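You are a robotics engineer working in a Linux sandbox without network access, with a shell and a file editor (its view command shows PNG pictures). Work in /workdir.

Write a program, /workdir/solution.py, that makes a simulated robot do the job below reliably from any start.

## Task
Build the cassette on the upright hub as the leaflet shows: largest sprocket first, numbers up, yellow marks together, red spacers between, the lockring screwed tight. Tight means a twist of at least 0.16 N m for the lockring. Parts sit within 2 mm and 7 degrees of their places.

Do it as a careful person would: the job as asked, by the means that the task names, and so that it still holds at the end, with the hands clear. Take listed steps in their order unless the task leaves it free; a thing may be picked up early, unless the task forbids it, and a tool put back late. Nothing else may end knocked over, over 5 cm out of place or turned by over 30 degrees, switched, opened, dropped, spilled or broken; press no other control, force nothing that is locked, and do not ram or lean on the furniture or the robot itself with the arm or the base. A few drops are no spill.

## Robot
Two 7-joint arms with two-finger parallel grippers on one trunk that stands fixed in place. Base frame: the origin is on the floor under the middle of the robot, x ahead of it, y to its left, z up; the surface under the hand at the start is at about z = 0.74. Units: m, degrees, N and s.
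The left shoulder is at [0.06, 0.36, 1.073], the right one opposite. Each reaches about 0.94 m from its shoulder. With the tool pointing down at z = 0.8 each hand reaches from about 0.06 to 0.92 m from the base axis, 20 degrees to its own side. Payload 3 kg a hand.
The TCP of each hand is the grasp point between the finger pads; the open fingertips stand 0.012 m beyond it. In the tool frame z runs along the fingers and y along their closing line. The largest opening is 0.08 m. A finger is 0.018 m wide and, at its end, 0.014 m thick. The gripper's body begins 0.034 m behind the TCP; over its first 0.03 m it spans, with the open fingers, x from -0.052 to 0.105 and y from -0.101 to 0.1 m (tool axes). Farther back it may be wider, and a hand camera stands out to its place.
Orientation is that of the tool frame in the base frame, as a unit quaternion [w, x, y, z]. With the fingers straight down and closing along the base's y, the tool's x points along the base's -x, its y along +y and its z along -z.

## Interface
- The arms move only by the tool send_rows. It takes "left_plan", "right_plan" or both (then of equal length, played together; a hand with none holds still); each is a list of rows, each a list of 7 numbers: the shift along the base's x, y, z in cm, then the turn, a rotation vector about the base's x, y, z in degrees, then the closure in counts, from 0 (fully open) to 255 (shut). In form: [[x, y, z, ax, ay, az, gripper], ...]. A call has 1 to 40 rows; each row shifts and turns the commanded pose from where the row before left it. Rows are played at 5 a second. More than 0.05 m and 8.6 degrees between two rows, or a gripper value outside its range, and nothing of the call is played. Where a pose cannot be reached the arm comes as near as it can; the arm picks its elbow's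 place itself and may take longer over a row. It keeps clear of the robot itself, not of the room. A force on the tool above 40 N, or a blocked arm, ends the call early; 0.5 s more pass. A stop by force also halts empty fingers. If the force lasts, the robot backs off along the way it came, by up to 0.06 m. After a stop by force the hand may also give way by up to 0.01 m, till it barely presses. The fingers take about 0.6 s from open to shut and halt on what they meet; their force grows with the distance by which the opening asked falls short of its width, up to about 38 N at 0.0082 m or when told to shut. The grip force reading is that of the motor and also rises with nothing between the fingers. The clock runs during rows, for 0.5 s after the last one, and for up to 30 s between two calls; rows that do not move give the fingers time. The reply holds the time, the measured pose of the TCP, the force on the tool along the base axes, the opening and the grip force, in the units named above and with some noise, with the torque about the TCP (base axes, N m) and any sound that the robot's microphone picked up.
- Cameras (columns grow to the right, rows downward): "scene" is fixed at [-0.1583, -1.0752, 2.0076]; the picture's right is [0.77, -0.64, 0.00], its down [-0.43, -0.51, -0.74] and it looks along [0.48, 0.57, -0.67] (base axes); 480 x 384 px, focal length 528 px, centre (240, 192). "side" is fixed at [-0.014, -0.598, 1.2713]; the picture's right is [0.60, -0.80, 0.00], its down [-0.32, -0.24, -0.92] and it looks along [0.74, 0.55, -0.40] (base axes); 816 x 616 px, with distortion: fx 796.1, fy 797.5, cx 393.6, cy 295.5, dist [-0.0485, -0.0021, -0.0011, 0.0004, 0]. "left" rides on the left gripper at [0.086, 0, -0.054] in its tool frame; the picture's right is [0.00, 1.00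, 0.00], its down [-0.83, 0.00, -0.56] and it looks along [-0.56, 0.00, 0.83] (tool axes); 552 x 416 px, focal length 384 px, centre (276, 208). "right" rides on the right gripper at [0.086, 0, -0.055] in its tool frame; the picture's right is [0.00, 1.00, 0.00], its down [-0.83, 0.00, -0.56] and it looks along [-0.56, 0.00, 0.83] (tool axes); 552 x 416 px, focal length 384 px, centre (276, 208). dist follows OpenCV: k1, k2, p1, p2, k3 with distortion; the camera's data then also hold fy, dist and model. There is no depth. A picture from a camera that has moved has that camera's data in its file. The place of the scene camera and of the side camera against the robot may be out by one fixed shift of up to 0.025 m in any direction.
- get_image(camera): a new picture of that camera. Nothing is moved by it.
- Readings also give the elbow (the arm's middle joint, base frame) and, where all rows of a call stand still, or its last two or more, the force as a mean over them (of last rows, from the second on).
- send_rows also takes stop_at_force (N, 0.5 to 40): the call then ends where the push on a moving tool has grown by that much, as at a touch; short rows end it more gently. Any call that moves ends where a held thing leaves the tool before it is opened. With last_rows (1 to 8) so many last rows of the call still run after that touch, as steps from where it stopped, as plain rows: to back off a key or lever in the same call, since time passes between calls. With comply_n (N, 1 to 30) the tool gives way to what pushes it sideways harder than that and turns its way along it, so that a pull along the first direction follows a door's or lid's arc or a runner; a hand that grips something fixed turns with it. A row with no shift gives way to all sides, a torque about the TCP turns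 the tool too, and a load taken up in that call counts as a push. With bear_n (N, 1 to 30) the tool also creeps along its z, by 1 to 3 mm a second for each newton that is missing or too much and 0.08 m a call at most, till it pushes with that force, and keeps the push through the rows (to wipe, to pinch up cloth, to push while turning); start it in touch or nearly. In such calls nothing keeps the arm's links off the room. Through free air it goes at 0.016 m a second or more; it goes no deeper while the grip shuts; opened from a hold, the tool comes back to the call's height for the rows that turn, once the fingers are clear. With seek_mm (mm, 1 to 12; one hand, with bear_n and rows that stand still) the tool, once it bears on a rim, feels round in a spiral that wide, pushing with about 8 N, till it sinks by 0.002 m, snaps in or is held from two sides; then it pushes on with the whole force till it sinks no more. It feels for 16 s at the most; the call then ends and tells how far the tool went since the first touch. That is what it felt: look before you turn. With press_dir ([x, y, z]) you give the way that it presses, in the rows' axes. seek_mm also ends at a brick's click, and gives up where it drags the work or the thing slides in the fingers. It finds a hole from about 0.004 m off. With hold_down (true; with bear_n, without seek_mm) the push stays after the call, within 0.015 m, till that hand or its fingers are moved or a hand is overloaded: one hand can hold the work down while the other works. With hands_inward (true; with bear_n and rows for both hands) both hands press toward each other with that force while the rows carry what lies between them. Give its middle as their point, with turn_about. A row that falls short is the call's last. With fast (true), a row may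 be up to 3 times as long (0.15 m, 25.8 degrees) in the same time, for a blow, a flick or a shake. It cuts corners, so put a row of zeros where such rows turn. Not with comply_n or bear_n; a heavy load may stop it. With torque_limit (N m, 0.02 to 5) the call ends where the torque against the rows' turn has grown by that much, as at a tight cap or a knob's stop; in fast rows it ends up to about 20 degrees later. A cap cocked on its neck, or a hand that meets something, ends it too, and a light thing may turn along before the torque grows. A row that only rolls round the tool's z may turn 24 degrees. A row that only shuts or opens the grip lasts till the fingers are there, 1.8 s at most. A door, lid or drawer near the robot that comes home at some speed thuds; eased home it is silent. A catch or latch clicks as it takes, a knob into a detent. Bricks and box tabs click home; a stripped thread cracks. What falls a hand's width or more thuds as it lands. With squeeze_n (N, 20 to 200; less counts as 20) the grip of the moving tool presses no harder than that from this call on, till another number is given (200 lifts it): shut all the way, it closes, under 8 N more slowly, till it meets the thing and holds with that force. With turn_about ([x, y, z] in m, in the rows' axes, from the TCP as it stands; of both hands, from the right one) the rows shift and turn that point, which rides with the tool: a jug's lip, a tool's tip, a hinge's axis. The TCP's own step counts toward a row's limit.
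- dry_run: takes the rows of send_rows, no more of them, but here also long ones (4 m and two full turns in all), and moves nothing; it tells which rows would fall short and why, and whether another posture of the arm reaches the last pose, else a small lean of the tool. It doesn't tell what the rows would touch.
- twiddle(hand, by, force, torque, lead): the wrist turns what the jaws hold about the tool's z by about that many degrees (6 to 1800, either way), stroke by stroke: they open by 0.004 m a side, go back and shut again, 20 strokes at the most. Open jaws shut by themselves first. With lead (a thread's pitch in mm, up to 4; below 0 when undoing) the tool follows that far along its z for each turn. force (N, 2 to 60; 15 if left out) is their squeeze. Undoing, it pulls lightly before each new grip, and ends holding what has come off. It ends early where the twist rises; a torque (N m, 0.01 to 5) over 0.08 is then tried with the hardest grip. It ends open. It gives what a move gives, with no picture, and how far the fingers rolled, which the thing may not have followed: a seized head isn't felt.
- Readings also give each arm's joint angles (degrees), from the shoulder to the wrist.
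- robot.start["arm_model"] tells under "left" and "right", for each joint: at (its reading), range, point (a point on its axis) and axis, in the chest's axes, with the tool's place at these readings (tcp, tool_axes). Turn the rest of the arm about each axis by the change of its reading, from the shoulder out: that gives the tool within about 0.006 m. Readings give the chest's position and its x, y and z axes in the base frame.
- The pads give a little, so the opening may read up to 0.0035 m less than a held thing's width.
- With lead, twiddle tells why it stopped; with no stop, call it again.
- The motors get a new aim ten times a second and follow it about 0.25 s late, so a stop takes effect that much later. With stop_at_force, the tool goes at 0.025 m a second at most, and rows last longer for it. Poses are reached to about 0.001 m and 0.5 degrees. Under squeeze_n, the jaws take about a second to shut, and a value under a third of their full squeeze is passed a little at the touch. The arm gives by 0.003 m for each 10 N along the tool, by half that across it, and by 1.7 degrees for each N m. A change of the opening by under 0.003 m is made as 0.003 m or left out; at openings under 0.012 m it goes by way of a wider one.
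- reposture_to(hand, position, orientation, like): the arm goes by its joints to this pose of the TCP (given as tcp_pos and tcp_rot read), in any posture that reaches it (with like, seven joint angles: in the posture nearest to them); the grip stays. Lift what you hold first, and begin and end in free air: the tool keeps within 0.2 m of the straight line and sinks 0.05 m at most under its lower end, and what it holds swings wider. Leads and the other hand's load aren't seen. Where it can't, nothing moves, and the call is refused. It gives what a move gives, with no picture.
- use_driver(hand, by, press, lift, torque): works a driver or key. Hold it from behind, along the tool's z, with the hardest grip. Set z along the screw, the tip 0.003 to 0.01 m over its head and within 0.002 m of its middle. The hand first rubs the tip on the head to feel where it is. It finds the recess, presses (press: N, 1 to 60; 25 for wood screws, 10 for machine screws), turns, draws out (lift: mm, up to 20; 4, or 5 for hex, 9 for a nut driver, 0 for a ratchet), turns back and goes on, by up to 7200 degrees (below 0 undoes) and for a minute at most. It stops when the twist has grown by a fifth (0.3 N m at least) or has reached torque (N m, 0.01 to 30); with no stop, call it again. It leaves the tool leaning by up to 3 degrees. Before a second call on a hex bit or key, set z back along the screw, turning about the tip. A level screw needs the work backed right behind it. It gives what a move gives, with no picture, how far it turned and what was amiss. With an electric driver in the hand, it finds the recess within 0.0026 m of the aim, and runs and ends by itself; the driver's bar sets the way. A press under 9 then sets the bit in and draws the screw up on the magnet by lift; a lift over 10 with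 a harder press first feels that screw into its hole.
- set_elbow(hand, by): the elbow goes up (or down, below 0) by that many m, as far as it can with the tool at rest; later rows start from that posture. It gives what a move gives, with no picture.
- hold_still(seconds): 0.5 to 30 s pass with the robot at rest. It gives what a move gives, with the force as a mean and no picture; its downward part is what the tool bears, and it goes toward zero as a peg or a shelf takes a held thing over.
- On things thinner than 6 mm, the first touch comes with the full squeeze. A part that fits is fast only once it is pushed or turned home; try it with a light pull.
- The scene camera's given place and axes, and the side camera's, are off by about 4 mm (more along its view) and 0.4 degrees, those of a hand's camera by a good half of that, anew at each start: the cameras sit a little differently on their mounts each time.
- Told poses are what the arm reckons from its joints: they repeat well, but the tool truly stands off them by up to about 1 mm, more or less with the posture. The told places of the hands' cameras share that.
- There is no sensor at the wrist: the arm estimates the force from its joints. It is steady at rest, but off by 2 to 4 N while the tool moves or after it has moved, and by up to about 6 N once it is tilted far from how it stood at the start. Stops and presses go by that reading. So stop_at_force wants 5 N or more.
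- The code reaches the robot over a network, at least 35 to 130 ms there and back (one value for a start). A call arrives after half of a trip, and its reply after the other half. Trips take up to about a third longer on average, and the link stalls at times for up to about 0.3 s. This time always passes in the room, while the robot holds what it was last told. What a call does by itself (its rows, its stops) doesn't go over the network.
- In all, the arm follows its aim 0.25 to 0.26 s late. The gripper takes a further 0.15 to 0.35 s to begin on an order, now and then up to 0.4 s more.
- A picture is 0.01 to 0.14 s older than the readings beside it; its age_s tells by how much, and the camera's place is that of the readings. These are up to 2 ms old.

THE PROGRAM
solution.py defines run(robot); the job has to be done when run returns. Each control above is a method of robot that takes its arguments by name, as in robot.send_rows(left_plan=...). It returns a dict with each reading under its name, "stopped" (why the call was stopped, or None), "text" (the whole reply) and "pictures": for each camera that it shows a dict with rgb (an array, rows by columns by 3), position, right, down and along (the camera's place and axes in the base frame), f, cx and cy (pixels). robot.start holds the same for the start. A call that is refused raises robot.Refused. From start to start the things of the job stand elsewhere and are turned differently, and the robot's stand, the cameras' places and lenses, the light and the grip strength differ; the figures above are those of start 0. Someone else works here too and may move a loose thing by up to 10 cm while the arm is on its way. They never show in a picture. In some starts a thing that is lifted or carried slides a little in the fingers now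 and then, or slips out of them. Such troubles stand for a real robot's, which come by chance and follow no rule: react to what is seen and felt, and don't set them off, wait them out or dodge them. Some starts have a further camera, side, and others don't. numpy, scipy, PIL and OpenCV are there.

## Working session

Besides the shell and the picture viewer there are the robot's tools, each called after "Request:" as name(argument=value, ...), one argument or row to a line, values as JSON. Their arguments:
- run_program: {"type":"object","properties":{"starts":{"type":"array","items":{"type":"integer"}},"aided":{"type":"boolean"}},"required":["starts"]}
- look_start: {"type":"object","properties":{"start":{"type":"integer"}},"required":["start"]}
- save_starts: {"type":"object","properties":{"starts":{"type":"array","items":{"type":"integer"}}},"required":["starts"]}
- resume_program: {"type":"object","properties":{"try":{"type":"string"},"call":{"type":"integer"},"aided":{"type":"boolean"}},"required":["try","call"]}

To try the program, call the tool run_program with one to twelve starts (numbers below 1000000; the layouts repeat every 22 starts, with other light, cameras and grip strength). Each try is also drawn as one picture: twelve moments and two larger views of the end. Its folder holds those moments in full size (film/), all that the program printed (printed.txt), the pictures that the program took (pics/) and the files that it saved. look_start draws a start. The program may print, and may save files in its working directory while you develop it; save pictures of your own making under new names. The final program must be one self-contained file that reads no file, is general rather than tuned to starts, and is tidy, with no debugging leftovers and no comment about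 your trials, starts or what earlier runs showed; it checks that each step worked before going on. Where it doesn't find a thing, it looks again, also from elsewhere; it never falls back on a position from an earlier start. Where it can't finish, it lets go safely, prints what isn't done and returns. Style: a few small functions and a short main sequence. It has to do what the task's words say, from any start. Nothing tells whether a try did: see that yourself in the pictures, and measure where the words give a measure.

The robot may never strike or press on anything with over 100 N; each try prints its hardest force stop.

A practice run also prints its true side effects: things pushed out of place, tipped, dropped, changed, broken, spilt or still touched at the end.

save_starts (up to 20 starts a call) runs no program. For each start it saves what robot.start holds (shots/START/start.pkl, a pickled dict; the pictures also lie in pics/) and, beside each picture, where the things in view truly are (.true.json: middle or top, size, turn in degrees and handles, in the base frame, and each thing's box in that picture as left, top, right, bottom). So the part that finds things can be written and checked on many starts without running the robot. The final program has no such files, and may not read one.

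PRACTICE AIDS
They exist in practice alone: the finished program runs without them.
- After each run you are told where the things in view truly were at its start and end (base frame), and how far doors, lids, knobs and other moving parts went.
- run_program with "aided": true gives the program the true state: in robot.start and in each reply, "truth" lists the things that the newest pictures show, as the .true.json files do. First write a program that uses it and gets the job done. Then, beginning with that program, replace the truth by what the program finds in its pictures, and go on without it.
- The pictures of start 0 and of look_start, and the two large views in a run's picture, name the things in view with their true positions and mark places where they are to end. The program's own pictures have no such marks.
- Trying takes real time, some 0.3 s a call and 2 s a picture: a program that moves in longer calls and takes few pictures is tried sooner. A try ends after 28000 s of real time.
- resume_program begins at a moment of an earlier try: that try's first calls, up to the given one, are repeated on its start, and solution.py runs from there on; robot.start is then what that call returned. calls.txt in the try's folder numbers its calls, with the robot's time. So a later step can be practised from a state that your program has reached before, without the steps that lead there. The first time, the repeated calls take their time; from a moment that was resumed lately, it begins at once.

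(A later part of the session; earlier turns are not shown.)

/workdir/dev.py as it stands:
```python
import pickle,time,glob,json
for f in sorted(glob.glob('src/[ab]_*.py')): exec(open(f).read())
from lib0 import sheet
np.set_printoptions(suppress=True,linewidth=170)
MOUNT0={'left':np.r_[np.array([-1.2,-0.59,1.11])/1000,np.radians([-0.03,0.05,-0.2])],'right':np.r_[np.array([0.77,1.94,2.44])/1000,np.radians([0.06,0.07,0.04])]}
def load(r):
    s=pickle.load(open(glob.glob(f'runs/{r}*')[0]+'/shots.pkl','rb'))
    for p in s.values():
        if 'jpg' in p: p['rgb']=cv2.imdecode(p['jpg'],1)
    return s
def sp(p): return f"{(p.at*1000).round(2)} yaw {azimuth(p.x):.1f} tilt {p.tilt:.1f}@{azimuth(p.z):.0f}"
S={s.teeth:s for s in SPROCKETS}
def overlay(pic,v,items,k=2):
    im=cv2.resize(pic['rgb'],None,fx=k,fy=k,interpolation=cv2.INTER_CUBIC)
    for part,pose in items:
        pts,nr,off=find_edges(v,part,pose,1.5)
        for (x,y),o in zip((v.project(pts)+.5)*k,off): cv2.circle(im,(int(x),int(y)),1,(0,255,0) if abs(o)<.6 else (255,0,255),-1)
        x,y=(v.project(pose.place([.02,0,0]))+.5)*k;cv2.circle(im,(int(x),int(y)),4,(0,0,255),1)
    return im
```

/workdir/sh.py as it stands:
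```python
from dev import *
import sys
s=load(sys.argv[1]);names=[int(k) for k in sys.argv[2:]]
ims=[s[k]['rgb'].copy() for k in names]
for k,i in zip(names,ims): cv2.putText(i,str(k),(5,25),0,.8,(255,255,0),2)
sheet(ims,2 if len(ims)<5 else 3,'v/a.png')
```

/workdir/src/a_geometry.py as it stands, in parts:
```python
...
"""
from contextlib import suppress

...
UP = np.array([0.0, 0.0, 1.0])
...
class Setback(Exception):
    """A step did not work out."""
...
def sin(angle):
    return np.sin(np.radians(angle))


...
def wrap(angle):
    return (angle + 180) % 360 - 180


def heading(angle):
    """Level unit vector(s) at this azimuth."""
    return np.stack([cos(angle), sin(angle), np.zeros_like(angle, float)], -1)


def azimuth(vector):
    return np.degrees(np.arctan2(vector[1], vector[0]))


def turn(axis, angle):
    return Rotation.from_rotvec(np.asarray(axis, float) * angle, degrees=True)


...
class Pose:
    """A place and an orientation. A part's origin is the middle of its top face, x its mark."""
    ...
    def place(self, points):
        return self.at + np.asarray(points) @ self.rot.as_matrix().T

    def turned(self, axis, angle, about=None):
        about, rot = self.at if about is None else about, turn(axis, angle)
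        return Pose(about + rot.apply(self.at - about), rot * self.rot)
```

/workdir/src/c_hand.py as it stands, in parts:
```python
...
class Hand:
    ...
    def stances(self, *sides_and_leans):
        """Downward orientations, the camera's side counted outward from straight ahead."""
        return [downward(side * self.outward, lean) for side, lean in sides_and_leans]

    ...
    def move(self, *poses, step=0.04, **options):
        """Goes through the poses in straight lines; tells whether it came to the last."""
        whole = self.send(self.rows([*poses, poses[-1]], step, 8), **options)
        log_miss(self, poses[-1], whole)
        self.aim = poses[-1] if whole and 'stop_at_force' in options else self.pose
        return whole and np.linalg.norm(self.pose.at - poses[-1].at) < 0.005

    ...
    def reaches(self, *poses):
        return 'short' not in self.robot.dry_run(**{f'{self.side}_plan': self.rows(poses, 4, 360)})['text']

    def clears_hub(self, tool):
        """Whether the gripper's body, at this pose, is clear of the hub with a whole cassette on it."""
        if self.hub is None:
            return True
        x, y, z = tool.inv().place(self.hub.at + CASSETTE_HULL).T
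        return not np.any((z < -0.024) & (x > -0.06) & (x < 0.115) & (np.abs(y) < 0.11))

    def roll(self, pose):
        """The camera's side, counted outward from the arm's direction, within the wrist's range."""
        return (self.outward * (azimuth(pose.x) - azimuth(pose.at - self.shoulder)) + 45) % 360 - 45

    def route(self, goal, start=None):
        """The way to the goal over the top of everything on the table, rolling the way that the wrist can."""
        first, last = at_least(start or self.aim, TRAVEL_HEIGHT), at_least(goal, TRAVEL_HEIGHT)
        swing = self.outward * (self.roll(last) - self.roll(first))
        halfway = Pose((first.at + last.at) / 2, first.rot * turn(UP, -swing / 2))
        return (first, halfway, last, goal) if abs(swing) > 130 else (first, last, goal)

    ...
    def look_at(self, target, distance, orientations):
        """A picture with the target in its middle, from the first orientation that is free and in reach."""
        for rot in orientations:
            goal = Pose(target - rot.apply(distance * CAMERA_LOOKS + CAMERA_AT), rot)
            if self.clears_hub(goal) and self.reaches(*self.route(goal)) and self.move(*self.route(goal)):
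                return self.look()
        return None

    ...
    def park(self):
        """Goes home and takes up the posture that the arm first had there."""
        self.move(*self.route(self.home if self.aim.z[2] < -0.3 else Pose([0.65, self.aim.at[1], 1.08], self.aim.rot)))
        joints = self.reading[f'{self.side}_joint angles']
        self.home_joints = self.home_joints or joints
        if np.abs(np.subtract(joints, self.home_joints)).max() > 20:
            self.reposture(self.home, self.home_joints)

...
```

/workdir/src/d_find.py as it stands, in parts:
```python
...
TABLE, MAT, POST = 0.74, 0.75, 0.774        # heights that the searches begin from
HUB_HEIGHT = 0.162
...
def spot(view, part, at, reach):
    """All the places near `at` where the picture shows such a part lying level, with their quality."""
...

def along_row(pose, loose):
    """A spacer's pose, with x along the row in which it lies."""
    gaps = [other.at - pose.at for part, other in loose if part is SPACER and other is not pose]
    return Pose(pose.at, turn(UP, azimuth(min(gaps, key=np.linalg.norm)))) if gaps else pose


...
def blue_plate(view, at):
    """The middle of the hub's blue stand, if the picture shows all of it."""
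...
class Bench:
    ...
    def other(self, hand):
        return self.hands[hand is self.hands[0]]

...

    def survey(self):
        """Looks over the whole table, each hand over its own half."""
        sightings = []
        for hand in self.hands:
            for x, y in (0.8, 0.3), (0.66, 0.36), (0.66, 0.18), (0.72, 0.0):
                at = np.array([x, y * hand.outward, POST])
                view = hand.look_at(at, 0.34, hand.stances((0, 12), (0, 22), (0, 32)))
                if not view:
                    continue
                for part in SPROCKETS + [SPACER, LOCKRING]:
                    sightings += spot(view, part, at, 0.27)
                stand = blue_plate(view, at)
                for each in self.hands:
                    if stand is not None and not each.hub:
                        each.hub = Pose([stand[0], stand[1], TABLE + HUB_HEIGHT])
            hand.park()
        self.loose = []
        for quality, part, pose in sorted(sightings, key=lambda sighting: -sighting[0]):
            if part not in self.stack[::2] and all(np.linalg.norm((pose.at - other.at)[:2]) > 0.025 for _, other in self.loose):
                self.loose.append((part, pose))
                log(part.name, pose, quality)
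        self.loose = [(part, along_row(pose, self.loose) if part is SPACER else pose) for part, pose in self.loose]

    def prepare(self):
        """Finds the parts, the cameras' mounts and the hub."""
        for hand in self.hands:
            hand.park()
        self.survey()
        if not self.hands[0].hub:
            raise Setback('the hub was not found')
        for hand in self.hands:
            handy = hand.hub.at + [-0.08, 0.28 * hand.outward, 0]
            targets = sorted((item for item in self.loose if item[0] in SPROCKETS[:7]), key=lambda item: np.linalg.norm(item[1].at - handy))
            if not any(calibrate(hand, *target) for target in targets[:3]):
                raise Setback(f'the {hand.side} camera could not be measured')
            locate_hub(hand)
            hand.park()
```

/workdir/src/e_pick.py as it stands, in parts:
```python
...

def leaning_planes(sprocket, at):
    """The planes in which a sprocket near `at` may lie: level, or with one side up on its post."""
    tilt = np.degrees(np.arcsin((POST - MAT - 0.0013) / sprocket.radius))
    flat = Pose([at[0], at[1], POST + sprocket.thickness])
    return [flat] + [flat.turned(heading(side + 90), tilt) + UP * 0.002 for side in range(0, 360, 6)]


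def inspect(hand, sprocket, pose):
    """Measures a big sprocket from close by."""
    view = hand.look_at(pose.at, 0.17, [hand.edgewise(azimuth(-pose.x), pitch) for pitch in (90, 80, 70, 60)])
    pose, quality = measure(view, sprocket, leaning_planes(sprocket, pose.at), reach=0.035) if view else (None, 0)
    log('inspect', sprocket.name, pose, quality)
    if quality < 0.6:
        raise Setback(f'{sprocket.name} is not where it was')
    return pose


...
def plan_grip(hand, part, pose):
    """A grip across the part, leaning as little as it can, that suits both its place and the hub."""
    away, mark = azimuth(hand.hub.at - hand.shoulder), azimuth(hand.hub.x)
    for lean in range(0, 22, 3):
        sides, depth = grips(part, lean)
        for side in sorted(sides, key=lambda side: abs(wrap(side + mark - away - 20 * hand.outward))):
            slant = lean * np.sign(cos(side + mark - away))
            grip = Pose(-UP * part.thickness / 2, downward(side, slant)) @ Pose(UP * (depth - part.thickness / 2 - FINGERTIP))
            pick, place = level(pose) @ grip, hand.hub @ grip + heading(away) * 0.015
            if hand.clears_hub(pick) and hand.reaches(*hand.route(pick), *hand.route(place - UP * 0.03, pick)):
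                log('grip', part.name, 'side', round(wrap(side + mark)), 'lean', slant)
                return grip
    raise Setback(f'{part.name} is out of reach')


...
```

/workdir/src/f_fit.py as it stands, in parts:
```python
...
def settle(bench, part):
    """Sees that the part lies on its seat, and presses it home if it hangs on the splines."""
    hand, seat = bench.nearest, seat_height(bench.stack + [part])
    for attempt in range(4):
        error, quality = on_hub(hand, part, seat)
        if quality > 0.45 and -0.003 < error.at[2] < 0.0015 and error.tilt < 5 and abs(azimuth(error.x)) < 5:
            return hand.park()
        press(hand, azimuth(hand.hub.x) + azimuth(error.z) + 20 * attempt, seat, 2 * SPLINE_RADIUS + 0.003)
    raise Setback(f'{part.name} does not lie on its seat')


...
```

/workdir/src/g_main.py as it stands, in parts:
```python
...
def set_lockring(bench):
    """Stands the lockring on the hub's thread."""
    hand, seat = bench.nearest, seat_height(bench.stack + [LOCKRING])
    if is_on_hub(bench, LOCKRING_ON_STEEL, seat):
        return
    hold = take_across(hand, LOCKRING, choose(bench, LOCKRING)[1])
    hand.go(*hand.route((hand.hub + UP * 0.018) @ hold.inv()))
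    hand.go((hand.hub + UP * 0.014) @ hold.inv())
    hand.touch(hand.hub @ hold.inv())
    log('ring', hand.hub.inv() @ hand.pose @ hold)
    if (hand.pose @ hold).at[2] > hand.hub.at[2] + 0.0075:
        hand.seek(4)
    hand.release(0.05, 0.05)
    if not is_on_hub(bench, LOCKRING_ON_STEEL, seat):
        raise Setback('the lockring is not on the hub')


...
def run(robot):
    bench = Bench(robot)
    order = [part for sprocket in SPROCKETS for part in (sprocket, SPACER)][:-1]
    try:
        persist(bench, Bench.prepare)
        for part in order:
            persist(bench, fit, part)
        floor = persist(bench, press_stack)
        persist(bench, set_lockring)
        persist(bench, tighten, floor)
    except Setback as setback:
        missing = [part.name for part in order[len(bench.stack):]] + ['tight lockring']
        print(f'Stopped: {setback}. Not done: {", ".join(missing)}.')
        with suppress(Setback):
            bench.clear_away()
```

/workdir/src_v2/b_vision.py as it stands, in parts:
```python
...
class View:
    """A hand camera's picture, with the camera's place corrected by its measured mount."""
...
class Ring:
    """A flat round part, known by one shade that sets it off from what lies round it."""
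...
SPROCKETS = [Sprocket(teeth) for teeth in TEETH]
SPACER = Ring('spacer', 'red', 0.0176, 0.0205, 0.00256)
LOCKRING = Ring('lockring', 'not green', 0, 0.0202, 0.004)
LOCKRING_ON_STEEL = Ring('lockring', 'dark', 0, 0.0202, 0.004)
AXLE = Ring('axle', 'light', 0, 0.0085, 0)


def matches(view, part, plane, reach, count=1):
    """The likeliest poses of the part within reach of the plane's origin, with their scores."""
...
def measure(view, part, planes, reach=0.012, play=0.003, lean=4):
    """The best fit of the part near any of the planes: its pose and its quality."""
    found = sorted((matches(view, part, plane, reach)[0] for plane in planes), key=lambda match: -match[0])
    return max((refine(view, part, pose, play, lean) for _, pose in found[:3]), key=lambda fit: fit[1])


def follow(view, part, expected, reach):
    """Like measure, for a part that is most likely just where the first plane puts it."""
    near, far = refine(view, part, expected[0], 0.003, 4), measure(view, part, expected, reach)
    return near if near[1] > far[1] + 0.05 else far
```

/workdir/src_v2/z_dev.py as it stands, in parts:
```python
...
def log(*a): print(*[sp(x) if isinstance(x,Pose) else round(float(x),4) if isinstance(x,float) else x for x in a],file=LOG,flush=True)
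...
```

```bash
cd /workdir && for d in runs/029_start{9,11,12}; do echo == $d; grep -A6 "===== spacer" $d/log.txt | grep -E "take|gripped|grip " | cut -c1-100 ; done; grep -E "SEAT spacer" runs/029_start9/log.txt; python sh.py 029_start9 46 47 49 60 | tail -1
```

```text
== runs/029_start9
grip spacer side 0 lean 9.0
[43]take spacer [ 653.12 -395.53  776.09] yaw -178.6 tilt 1.8@-8 0.725
  miss [-0.99 -0.24 -0.35] gripped 0.0405
grip spacer side 0 lean 9.0
[71]take spacer [ 651.33 -245.55  778.2 ] yaw -179.1 tilt 1.6@-176 0.725
  miss [ 0.4  -0.43 -0.56] gripped 0.0403
grip spacer side 0 lean 9.0
[81]take spacer [ 652.73 -320.76  777.88] yaw -178.8 tilt 0.9@-175 0.7333
  miss [0.6  0.28 0.35] gripped 0.0403
grip spacer side 0 lean 9.0
[91]take spacer [ 649.67 -170.65  777.7 ] yaw -179.1 tilt 1.1@180 0.7917
  miss [-0.04  0.37 -0.06] gripped 0.0403
grip spacer side 0 lean 0.0
[103]take spacer [609.39 444.4  778.22] yaw -179.2 tilt 1.0@162 0.8417
  miss [0.61 0.   0.08] gripped 0.0403
grip spacer side 0 lean 0.0
[117]take spacer [609.27 369.28 777.92] yaw 179.8 tilt 0.7@163 0.875
  miss [-0.27  0.52 -0.12] gripped 0.0403
grip spacer side 0 lean 0.0
[125]take spacer [608.88 294.55 777.77] yaw 179.2 tilt 0.7@156 0.8083
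  miss [-0.58  0.05 -0.17] gripped 0.0403
grip spacer side 0 lean 0.0
[134]take spacer [608.69 219.4  777.84] yaw 179.2 tilt 0.7@160 0.8167
  miss [-0.19 -0.1   0.46] gripped 0.0403
== runs/029_start11
grip spacer side 0 lean 6.0
[42]take spacer [624.58 315.32 779.68] yaw -178.1 tilt 1.1@167 0.8333
  miss [0.42 0.11 0.56] gripped 0.0403
grip spacer side 0 lean 6.0
[64]take spacer [626.26 240.55 779.77] yaw -178.4 tilt 0.9@161 0.875
  miss [ 0.44 -0.13 -0.23] gripped 0.0403
grip spacer side 0 lean 6.0
[76]take spacer [628.04 165.21 779.5 ] yaw -178.4 tilt 0.7@142 0.8167
  miss [ 0.56 -0.29  0.64] gripped 0.0403
grip spacer side 0 lean 6.0
[88]take spacer [622.53 390.43 779.33] yaw -178.8 tilt 1.1@178 0.8333
  miss [0.37 0.69 0.22] gripped 0.0403
== runs/029_start12
grip spacer side 0 lean 9.0
[41]take spacer [ 645.61 -238.84  777.21] yaw 176.3 tilt 0.5@-178 0.7833
  miss [ 0.52  0.17 -0.17] gripped 0.0402
grip spacer side 45 lean 6.0
[51]take spacer [ 647.2  -163.63  776.74] yaw 176.3 tilt 0.4@82 0.8333
  miss [0.2  0.56 0.21] gripped 0.0403
grip spacer side 0 lean 9.0
[67]take spacer [ 641.28 -388.62  777.72] yaw 178.7 tilt 1.1@165 0.8167
  miss [ 0.45  0.29 -0.08] gripped 0.0405
grip spacer side 0 lean 9.0
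[77]take spacer [ 643.23 -313.89  777.3 ] yaw 178.5 tilt 0.4@54 0.7
  miss [-0.1  -0.14  0.33] gripped 0.0403
grip spacer side 1 lean 0.0
[91]take spacer [602.62 290.45 777.26] yaw -179.6 tilt 0.7@-143 0.7917
  miss [-0.22  0.45  0.54] gripped 0.0395
grip spacer side 1 lean 0.0
[99]take spacer [603.38 364.62 777.13] yaw -179.6 tilt 0.6@-119 0.8
  miss [0.02 0.28 0.57] gripped 0.0399
grip spacer side 1 lean 0.0
[107]take spacer [604.83 439.29 777.42] yaw 178.8 tilt 0.9@-154 0.775
  miss [-0.63  0.21 -0.42] gripped 0.0403
grip spacer side 1 lean 0.0
[117]take spacer [601.61 214.23 776.94] yaw 178.3 tilt 0.5@-115 0.775
  miss [1.19 0.47 0.16] gripped 0.04
[46]SEAT spacer [-0.41 -0.07 -1.92] yaw -0.1 tilt 6.1 -5 0.98
[47]SEAT spacer [-0.39 -0.2  -1.88] yaw 0.1 tilt 10.2 5 0.92
[48]SEAT spacer [-0.33 -0.31 -0.98] yaw 0.8 tilt 9.6 -31 0.96
[49]SEAT spacer [-0.32 -0.06 -2.25] yaw 0.1 tilt 6.7 5 0.98
[60]SEAT spacer [-0.32  0.12 -1.1 ] yaw 0.0 tilt 4.2 -2 0.98
[61]SEAT spacer [-0.21 -0.07 -0.71] yaw 0.8 tilt 10.3 -33 0.96
[62]SEAT spacer [-0.32  0.1  -1.81] yaw 1.4 tilt 5.2 3 1.0
[63]SEAT spacer [-0.02 -0.09 -0.43] yaw 1.0 tilt 10.3 -22 0.9
[64]SEAT spacer [-0.02 -0.26 -1.18] yaw 0.0 tilt 2.5 -180 0.92
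[74]SEAT spacer [-0.92  0.07 -2.01] yaw -0.1 tilt 4.6 179 0.98
[84]SEAT spacer [ 0.07 -0.37 -0.81] yaw 0.2 tilt 3.0 -155 0.92
[94]SEAT spacer [-0.36 -0.08 -0.78] yaw -0.2 tilt 2.9 -71 1.0
[111]SEAT spacer [-0.66 -0.03 -1.57] yaw -0.0 tilt 1.4 163 0.98
[120]SEAT spacer [-0.09 -0.12 -0.61] yaw 0.0 tilt 1.6 172 0.9
[129]SEAT spacer [ 0.02  0.12 -0.16] yaw -0.0 tilt 1.6 173 0.87
[137]SEAT spacer [-0.65 -0.06 -1.58] yaw 0.5 tilt 1.7 161 0.97
```

View /workdir/v/a.png

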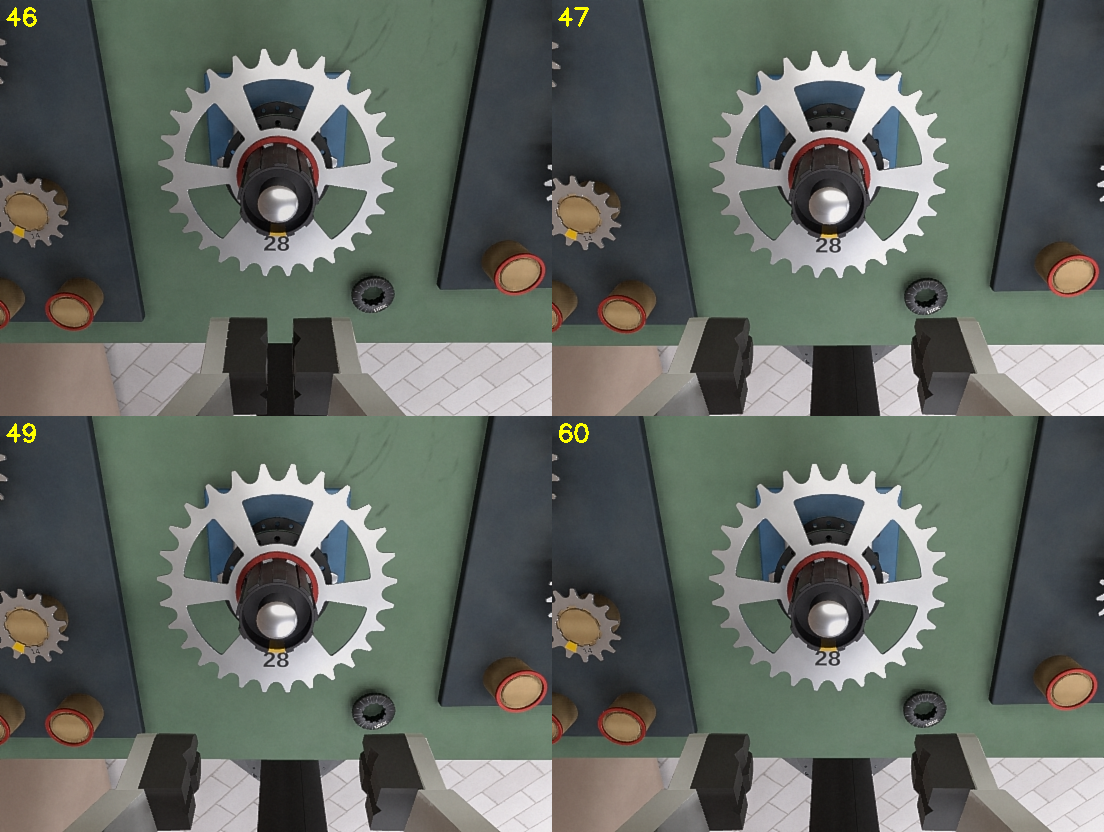

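```bash
cd /workdir && python sh.py 029_start11 93 100 101 102 | tail -1; grep -n -A12 "===== sprocket 20" runs/029_start11/log.txt | cut -c1-200; awk '$2>725 && $2<750' runs/029_start11/calls.txt | head -30; ls runs/029_start11/ runs/029_start11/film
```

```text
144:===== sprocket 20 right
145-[92]inspect sprocket 20 [ 736.29 -197.15  775.68] yaw 147.3 tilt 0.2@17 1.0
146-[93]inspect sprocket 20 [ 742.86 -200.75  773.83] yaw 148.5 tilt 31.9@-31 1.0
147-  width 0.0011
148-   right t=744.2 [ 722.1 -208.9 1014.7] F[0.2, 0.9, 0.6] w0.0   stopped in row 5 (right hand): the held thing left the tool
149-SETBACK stopped in row 5 (right hand): the held thing left the tool; the commanded pose is now the measured one
150-[94][95][96][97][98][99][100][101][102][103]sprocket 18 [723.19 293.3  779.35] yaw 166.2 tilt 0.6@128 1.0
151-sprocket 14 [724.74 181.62 778.44] yaw 149.7 tilt 0.1@7 1.0
152-sprocket 12 [721.23 398.62 778.94] yaw -177.9 tilt 0.2@-127 1.0
153-sprocket 16 [ 742.17 -336.55  776.92] yaw 147.7 tilt 0.4@80 1.0
154-spacer [ 643.19 -378.08  778.3 ] yaw 0.0 tilt 1.2@174 1.0
155-spacer [ 644.91 -228.57  776.63] yaw 0.0 tilt 0.6@-105 1.0
156-spacer [ 645.78 -153.31  776.9 ] yaw -0.0 tilt 0.5@-103 1.0
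482 725.6 s send_rows
483 726.6 s send_rows
484 726.7 s dry_run
485 729.4 s send_rows
486 729.5 s get_image
487 732.4 s send_rows
488 734.3 s send_rows
489 737.1 s send_rows
490 741.1 s send_rows
491 742.6 s send_rows
492 744.2 s send_rows
493 744.3 s get_image
494 744.4 s get_image
495 745.8 s send_rows
496 749.0 s send_rows
497 749.0 s dry_run
runs/029_start11/:
calls.txt
film
film.png
log.txt
pics
printed.txt
shots.pkl
solution.py

runs/029_start11/film:
00_0s.png
01_43s.png
02_86s.png
03_130s.png
04_182s.png
05_259s.png
06_328s.png
07_458s.png
08_632s.png
09_781s.png
10_916s.png
11_1018s.png
```

View /workdir/v/a.png

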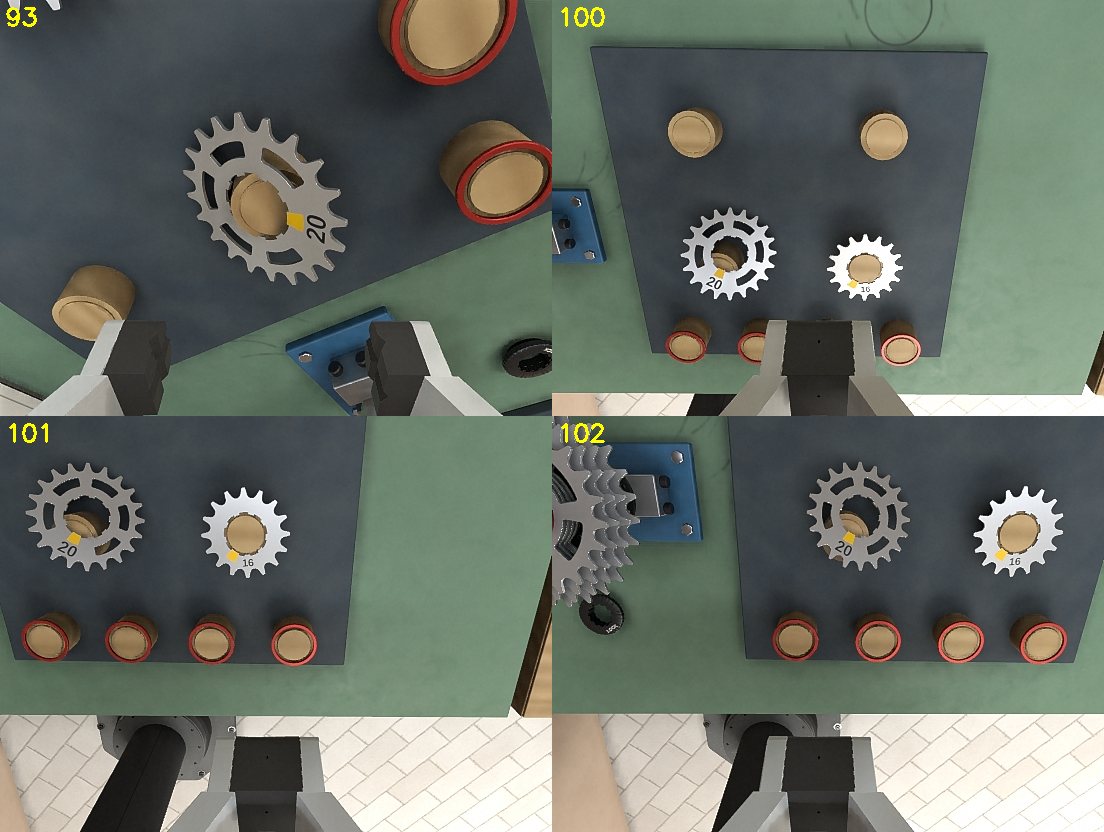

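```bash
cd /workdir && cat > t8.py <<'E'
from dev import *
exec(open('src/c_hand.py').read());exec(open('src/d_find.py').read())
s=load('029_start11')
def slants(at,tilts,step):
    return [Pose(at)]+[Pose(at).turned(heading(side),tilt) for tilt in tilts for side in np.arange(0,360,step/sin(tilt))]
for k in (100,101,102,103):
    v=View(s[k],s[k]['mount'])
    c=v.at+v.axes[:,2]*(v.at[2]-.765)/-v.axes[2,2]
    t=time.time()
    for sc,g in matches(v,S[20],Pose(c),.27,5):
        P=slants(g.at,(12,20,27,34),8)
        p,q=measure(v,S[20],P,reach=.03,play=.01,lean=6)
        print(k,round(sc,1),(g.at*1000).round(),len(P),sp(p),round(q,2),round(time.time()-t,1))
E
python t8.py
```

```text
100 16.1 [ 726. -340.  765.] 74 [ 731.94 -336.56  754.97] yaw 141.6 tilt 11.3@-114 0.3 0.9
100 15.5 [ 754. -209.  765.] 74 [ 754.5  -208.94  770.69] yaw 150.6 tilt 26.9@-34 1.0 1.5
100 10.6 [ 779. -283.  765.] 74 [ 760.57 -317.67  765.35] yaw -24.0 tilt 71.8@-122 0.18 2.2
100 10.1 [ 706. -274.  765.] 74 [ 714.53 -272.19  767.11] yaw 6.0 tilt 19.9@-34 0.11 2.8
100 8.3 [ 795. -232.  765.] 74 [ 801.55 -229.41  768.17] yaw -4.4 tilt 27.0@-67 0.14 3.4
101 15.3 [ 731. -338.  765.] 74 [ 742.19 -336.04  764.45] yaw 152.6 tilt 26.6@-145 0.27 0.8
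101 11.2 [ 749. -203.  765.] 74 [ 754.38 -209.53  771.32] yaw 150.5 tilt 26.9@-35 1.0 1.4
101 7.7 [ 746. -265.  765.] 74 [ 766.39 -251.79  780.95] yaw 15.7 tilt 68.3@111 0.17 2.0
101 7.1 [ 785. -284.  765.] 74 [ 772.72 -255.19  793.01] yaw 11.2 tilt 67.5@99 0.14 2.6
101 6.4 [ 805. -364.  765.] 74 [ 860.36 -359.62  776.29] yaw 12.1 tilt 44.6@-3 0.05 3.1
102 16.5 [ 731. -345.  765.] 74 [ 738.41 -341.39  759.86] yaw 150.9 tilt 12.8@-131 0.25 0.8
102 13.4 [ 754. -210.  765.] 74 [ 754.07 -209.07  771.63] yaw 150.6 tilt 26.9@-35 1.0 1.3
102 8.5 [ 746. -272.  765.] 74 [ 749.05 -310.24  767.6 ] yaw -6.0 tilt 64.4@-98 0.15 1.9
102 7.0 [ 789. -292.  765.] 74 [ 772.24 -311.54  799.44] yaw -33.2 tilt 68.0@-123 0.19 2.5
102 6.3 [ 810. -337.  765.] 74 [ 765.47 -333.08  754.13] yaw 32.8 tilt 79.9@-167 0.16 3.1
103 8.2 [699. -55. 765.] 74 [687.51 -46.46 777.29] yaw -4.5 tilt 32.6@-124 0.32 0.8
103 7.8 [ 763. -217.  765.] 74 [ 753.48 -208.69  771.54] yaw 150.6 tilt 27.0@-35 1.0 1.4
103 7.5 [772. -52. 765.] 74 [775.19 -34.98 769.85] yaw -1.7 tilt 32.9@-86 0.24 2.0
103 7.4 [781.  10. 765.] 74 [768.93  -5.42 737.3 ] yaw -4.7 tilt 14.9@-84 0.28 2.6
103 6.9 [710. 185. 765.] 74 [722.48 186.56 758.5 ] yaw 149.9 tilt 22.7@65 0.26 3.1
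```

```bash
cd /workdir && cat > ed.py <<'E'
def sub(f,a,b):
    f='src/'+f if '/' not in f and f[1]=='_' else f
    s=open(f).read(); assert s.count(a)==1,(f,a,s.count(a)); open(f,'w').write(s.replace(a,b))
E
python - <<'E'
from ed import sub
sub('b_vision.py','''def follow(view''','''def slants(at):
    """Planes through a point: the level one, and leaning ones all round."""
    return [Pose(at)] + [Pose(at).turned(heading(side), tilt) for tilt in (12, 20, 27, 34)
                         for side in np.arange(0, 360, 7 / sin(tilt))]


def follow(view''')
sub('d_find.py','''def along_row(''','''def spot_fallen(view, part, at, reach):
    """Like spot, for a part that may lean any way."""
    for _, guess in matches(view, part, Pose([at[0], at[1], (MAT + POST) / 2]), reach, 10 if part is SPACER else 5):
        pose, quality = measure(view, part, slants(guess.at), reach=0.025, play=0.01, lean=8)
        if quality > 0.65 and TABLE - 0.005 < pose.at[2] < POST + 0.02:
            yield quality, part, pose


def distinct(sightings):
    """The best of the sightings at each place."""
    found = []
    for quality, part, pose in sorted(sightings, key=lambda sighting: -sighting[0]):
        if all(np.linalg.norm((pose.at - other.at)[:2]) > 0.025 for _, other in found):
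            found.append((part, pose))
    return found


def along_row(''')
s=open('src/d_find.py').read()
a=s.index('    def survey(self):');b=s.index('    def prepare(self):')
s=s[:a]+'''    def survey(self):
        """Looks over the whole table, each hand over its own half, for the parts that are still to be fitted."""
        views, wanted = [], Counter(ORDER[len(self.stack):] + [LOCKRING])
        for hand in self.hands:
            for x, y in (0.8, 0.3), (0.66, 0.36), (0.66, 0.18), (0.72, 0.0):
                at = np.array([x, y * hand.outward, POST])
                views.append((hand.look_at(at, 0.34, hand.stances((0, 12), (0, 22), (0, 32))), at))
            hand.park()
        views = [(view, at) for view, at in views if view]
        sightings = [each for view, at in views for part in wanted for each in spot(view, part, at, 0.27)]
        missing = wanted - Counter(part for part, _ in distinct(sightings))
        sightings += [each for view, at in views for part in missing for each in spot_fallen(view, part, at, 0.27)]
        found = distinct(sightings)
        self.loose = [(part, along_row(pose, found) if part is SPACER else pose) for part, pose in found]
        log('survey missing', [part.name for part in missing]); [log(' ', part.name, pose) for part, pose in found if part in missing or part is LOCKRING]
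        return views

'''+s[b:]
open('src/d_find.py','w').write(s)
sub('d_find.py','''        self.survey()
        if not self.hands[0].hub:
            raise Setback('the hub was not found')
        for hand in self.hands:
''','''        stands = [stand for view, at in self.survey() if (stand := blue_plate(view, at)) is not None]
        if not stands:
            raise Setback('the hub was not found')
        for hand in self.hands:
            hand.hub = Pose(np.r_[stands[0][:2], TABLE + HUB_HEIGHT])
''')
sub('d_find.py','''    return Pose(pose.at, turn(UP, azimuth(min(gaps, key=np.linalg.norm)))) if gaps else pose''',
'''    return pose.turned(pose.z, azimuth(min(gaps, key=np.linalg.norm)) - azimuth(pose.x)) if gaps else pose''')
sub('a_geometry.py',"from contextlib","from collections import Counter\nfrom contextlib")
sub('b_vision.py',"AXLE = Ring('axle', 'light', 0, 0.0085, 0)\n","AXLE = Ring('axle', 'light', 0, 0.0085, 0)\nORDER = [part for sprocket in SPROCKETS for part in (sprocket, SPACER)][:-1]\n")
sub('g_main.py',"    order = [part for sprocket in SPROCKETS for part in (sprocket, SPACER)][:-1]\n","")
sub('g_main.py',"for part in order:","for part in ORDER:")
sub('g_main.py',"in order[len","in ORDER[len")
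sub('g_main.py',"+ 0.0075:","+ 0.0088:")
s=open('src/e_pick.py').read()
a=s.index('def leaning_planes');b=s.index('def inspect')
open('src/e_pick.py','w').write(s[:a]+s[b:])
sub('e_pick.py',"leaning_planes(sprocket, pose.at)","slants(pose.at)")
sub('e_pick.py',"            if hand.clears_hub(pick) and hand.reaches(","            if -18 < hand.roll(pick) < 288 and hand.clears_hub(pick) and hand.reaches(")
sub('f_fit.py',"if quality > 0.45 and -0.003 < error.at[2] < 0.0015 and error.tilt < 5 and abs(azimuth(error.x)) < 5:",
"if quality > 0.45 and -0.004 < error.at[2] < 0.0015 and (part is SPACER or error.tilt < 4 and abs(azimuth(error.x)) < 5):")
sub('c_hand.py',"            if self.clears_hub(goal) and self.reaches(*self.route(goal)) and self.move(*self.route(goal)):",
"""            beyond = goal + 0.012 * heading(azimuth(goal.at - self.shoulder))
            if self.clears_hub(goal) and self.reaches(*self.route(goal), beyond) and self.move(*self.route(goal)):""")
E
cat > t9.py <<'E'
from dev import *
import re
for r in ('029_start8','029_start9','029_start11'):
    s=load(r);last={}
    for l in open(f'runs/{r}/log.txt'):
        m=re.search(r'\[(\d+)\]inspect sprocket (\d+) \[(.*?)\] yaw (\S+) tilt (\S+)@(\S+) (\S+)',l)
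        if not m: continue
        k,n=int(m[1]),int(m[2]);at=np.array(m[3].split(),float)/1000
        g=last.get(n,at+[.002,0,.003]);last[n]=at
        v=View(s[k],s[k]['mount']);t=time.time();p,q=measure(v,S[n],slants(g),reach=.035)
        print(n,((p.at-at)*1000).round(2),round(wrap(azimuth(p.x)-float(m[4])),1),round(p.tilt-float(m[5]),1),m[5],round(q,2),m[7],round(time.time()-t,1))
E
python t9.py; python mk.py x5.py
```

```text
28 [-0. -0.  0.] 0.0 -0.0 0.2 1.0 1.0 1.0
28 [-0. -0. -0.] -0.0 -0.0 22.9 1.0 1.0 1.0
26 [0. 0. 0.] -0.0 0.0 0.1 1.0 1.0 1.0
26 [-0. -0. -0.] 0.0 0.0 24.8 1.0 1.0 1.0
24 [-0.  0.  0.] -0.0 -0.0 0.1 1.0 1.0 0.8
24 [-0. -0. -0.] 0.0 0.0 26.5 1.0 1.0 0.8
22 [-0.  0.  0.] 0.0 -0.0 0.2 1.0 1.0 0.8
22 [ 0. -0. -0.] 0.0 0.0 29.0 1.0 1.0 1.0
20 [-0.   -0.    0.01] -0.0 0.0 0.1 1.0 1.0 0.8
20 [0. 0. 0.] -0.0 0.0 31.9 1.0 1.0 0.7
28 [0. 0. 0.] 0.0 0.0 0.1 1.0 1.0 1.0
28 [-0.  0. -0.] 0.0 -0.0 22.6 1.0 1.0 1.0
26 [-0. -0.  0.] -0.0 -0.0 0.2 1.0 1.0 1.0
26 [-0. -0.  0.] -0.0 -0.0 24.3 1.0 0.9968 1.0
24 [0.   0.   0.01] -0.0 0.0 0.2 1.0 1.0 0.9
24 [-0.   -0.   -0.01] -0.0 0.0 26.5 1.0 1.0 0.9
22 [-0.    0.    0.01] -0.0 -0.0 0.2 1.0 1.0 0.8
22 [-0. -0.  0.] 0.0 0.0 28.7 1.0 0.9963 0.8
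20 [-0.01  0.    0.01] -0.0 0.0 0.2 1.0 1.0 0.7
20 [-0.    0.    0.01] 0.0 -0.0 31.2 1.0 1.0 0.7
28 [0. 0. 0.] -0.0 0.0 0.1 1.0 1.0 1.1
28 [ 0. -0.  0.] 0.0 0.0 22.8 1.0 1.0 1.1
26 [ 0.   -0.    0.01] -0.0 -0.0 0.2 1.0 1.0 0.9
26 [ 0. -0. -0.] 0.0 0.0 0.1 1.0 1.0 1.0
26 [ 0.    0.01 -0.01] 0.0 0.0 24.8 1.0 1.0 1.0
24 [-0. -0. -0.] -0.0 -0.0 0.2 1.0 0.9967 0.9
24 [-0.  0.  0.] 0.0 0.0 26.8 1.0 1.0 0.9
22 [-0.    0.    0.01] 0.0 -0.0 0.2 1.0 1.0 0.8
22 [ 0. -0. -0.] -0.0 -0.0 28.8 1.0 1.0 0.8
20 [-0.   -0.01  0.01] 0.0 -0.0 0.2 1.0 1.0 0.8
20 [-0.  0. -0.] -0.0 -0.0 31.9 1.0 1.0 0.7
```

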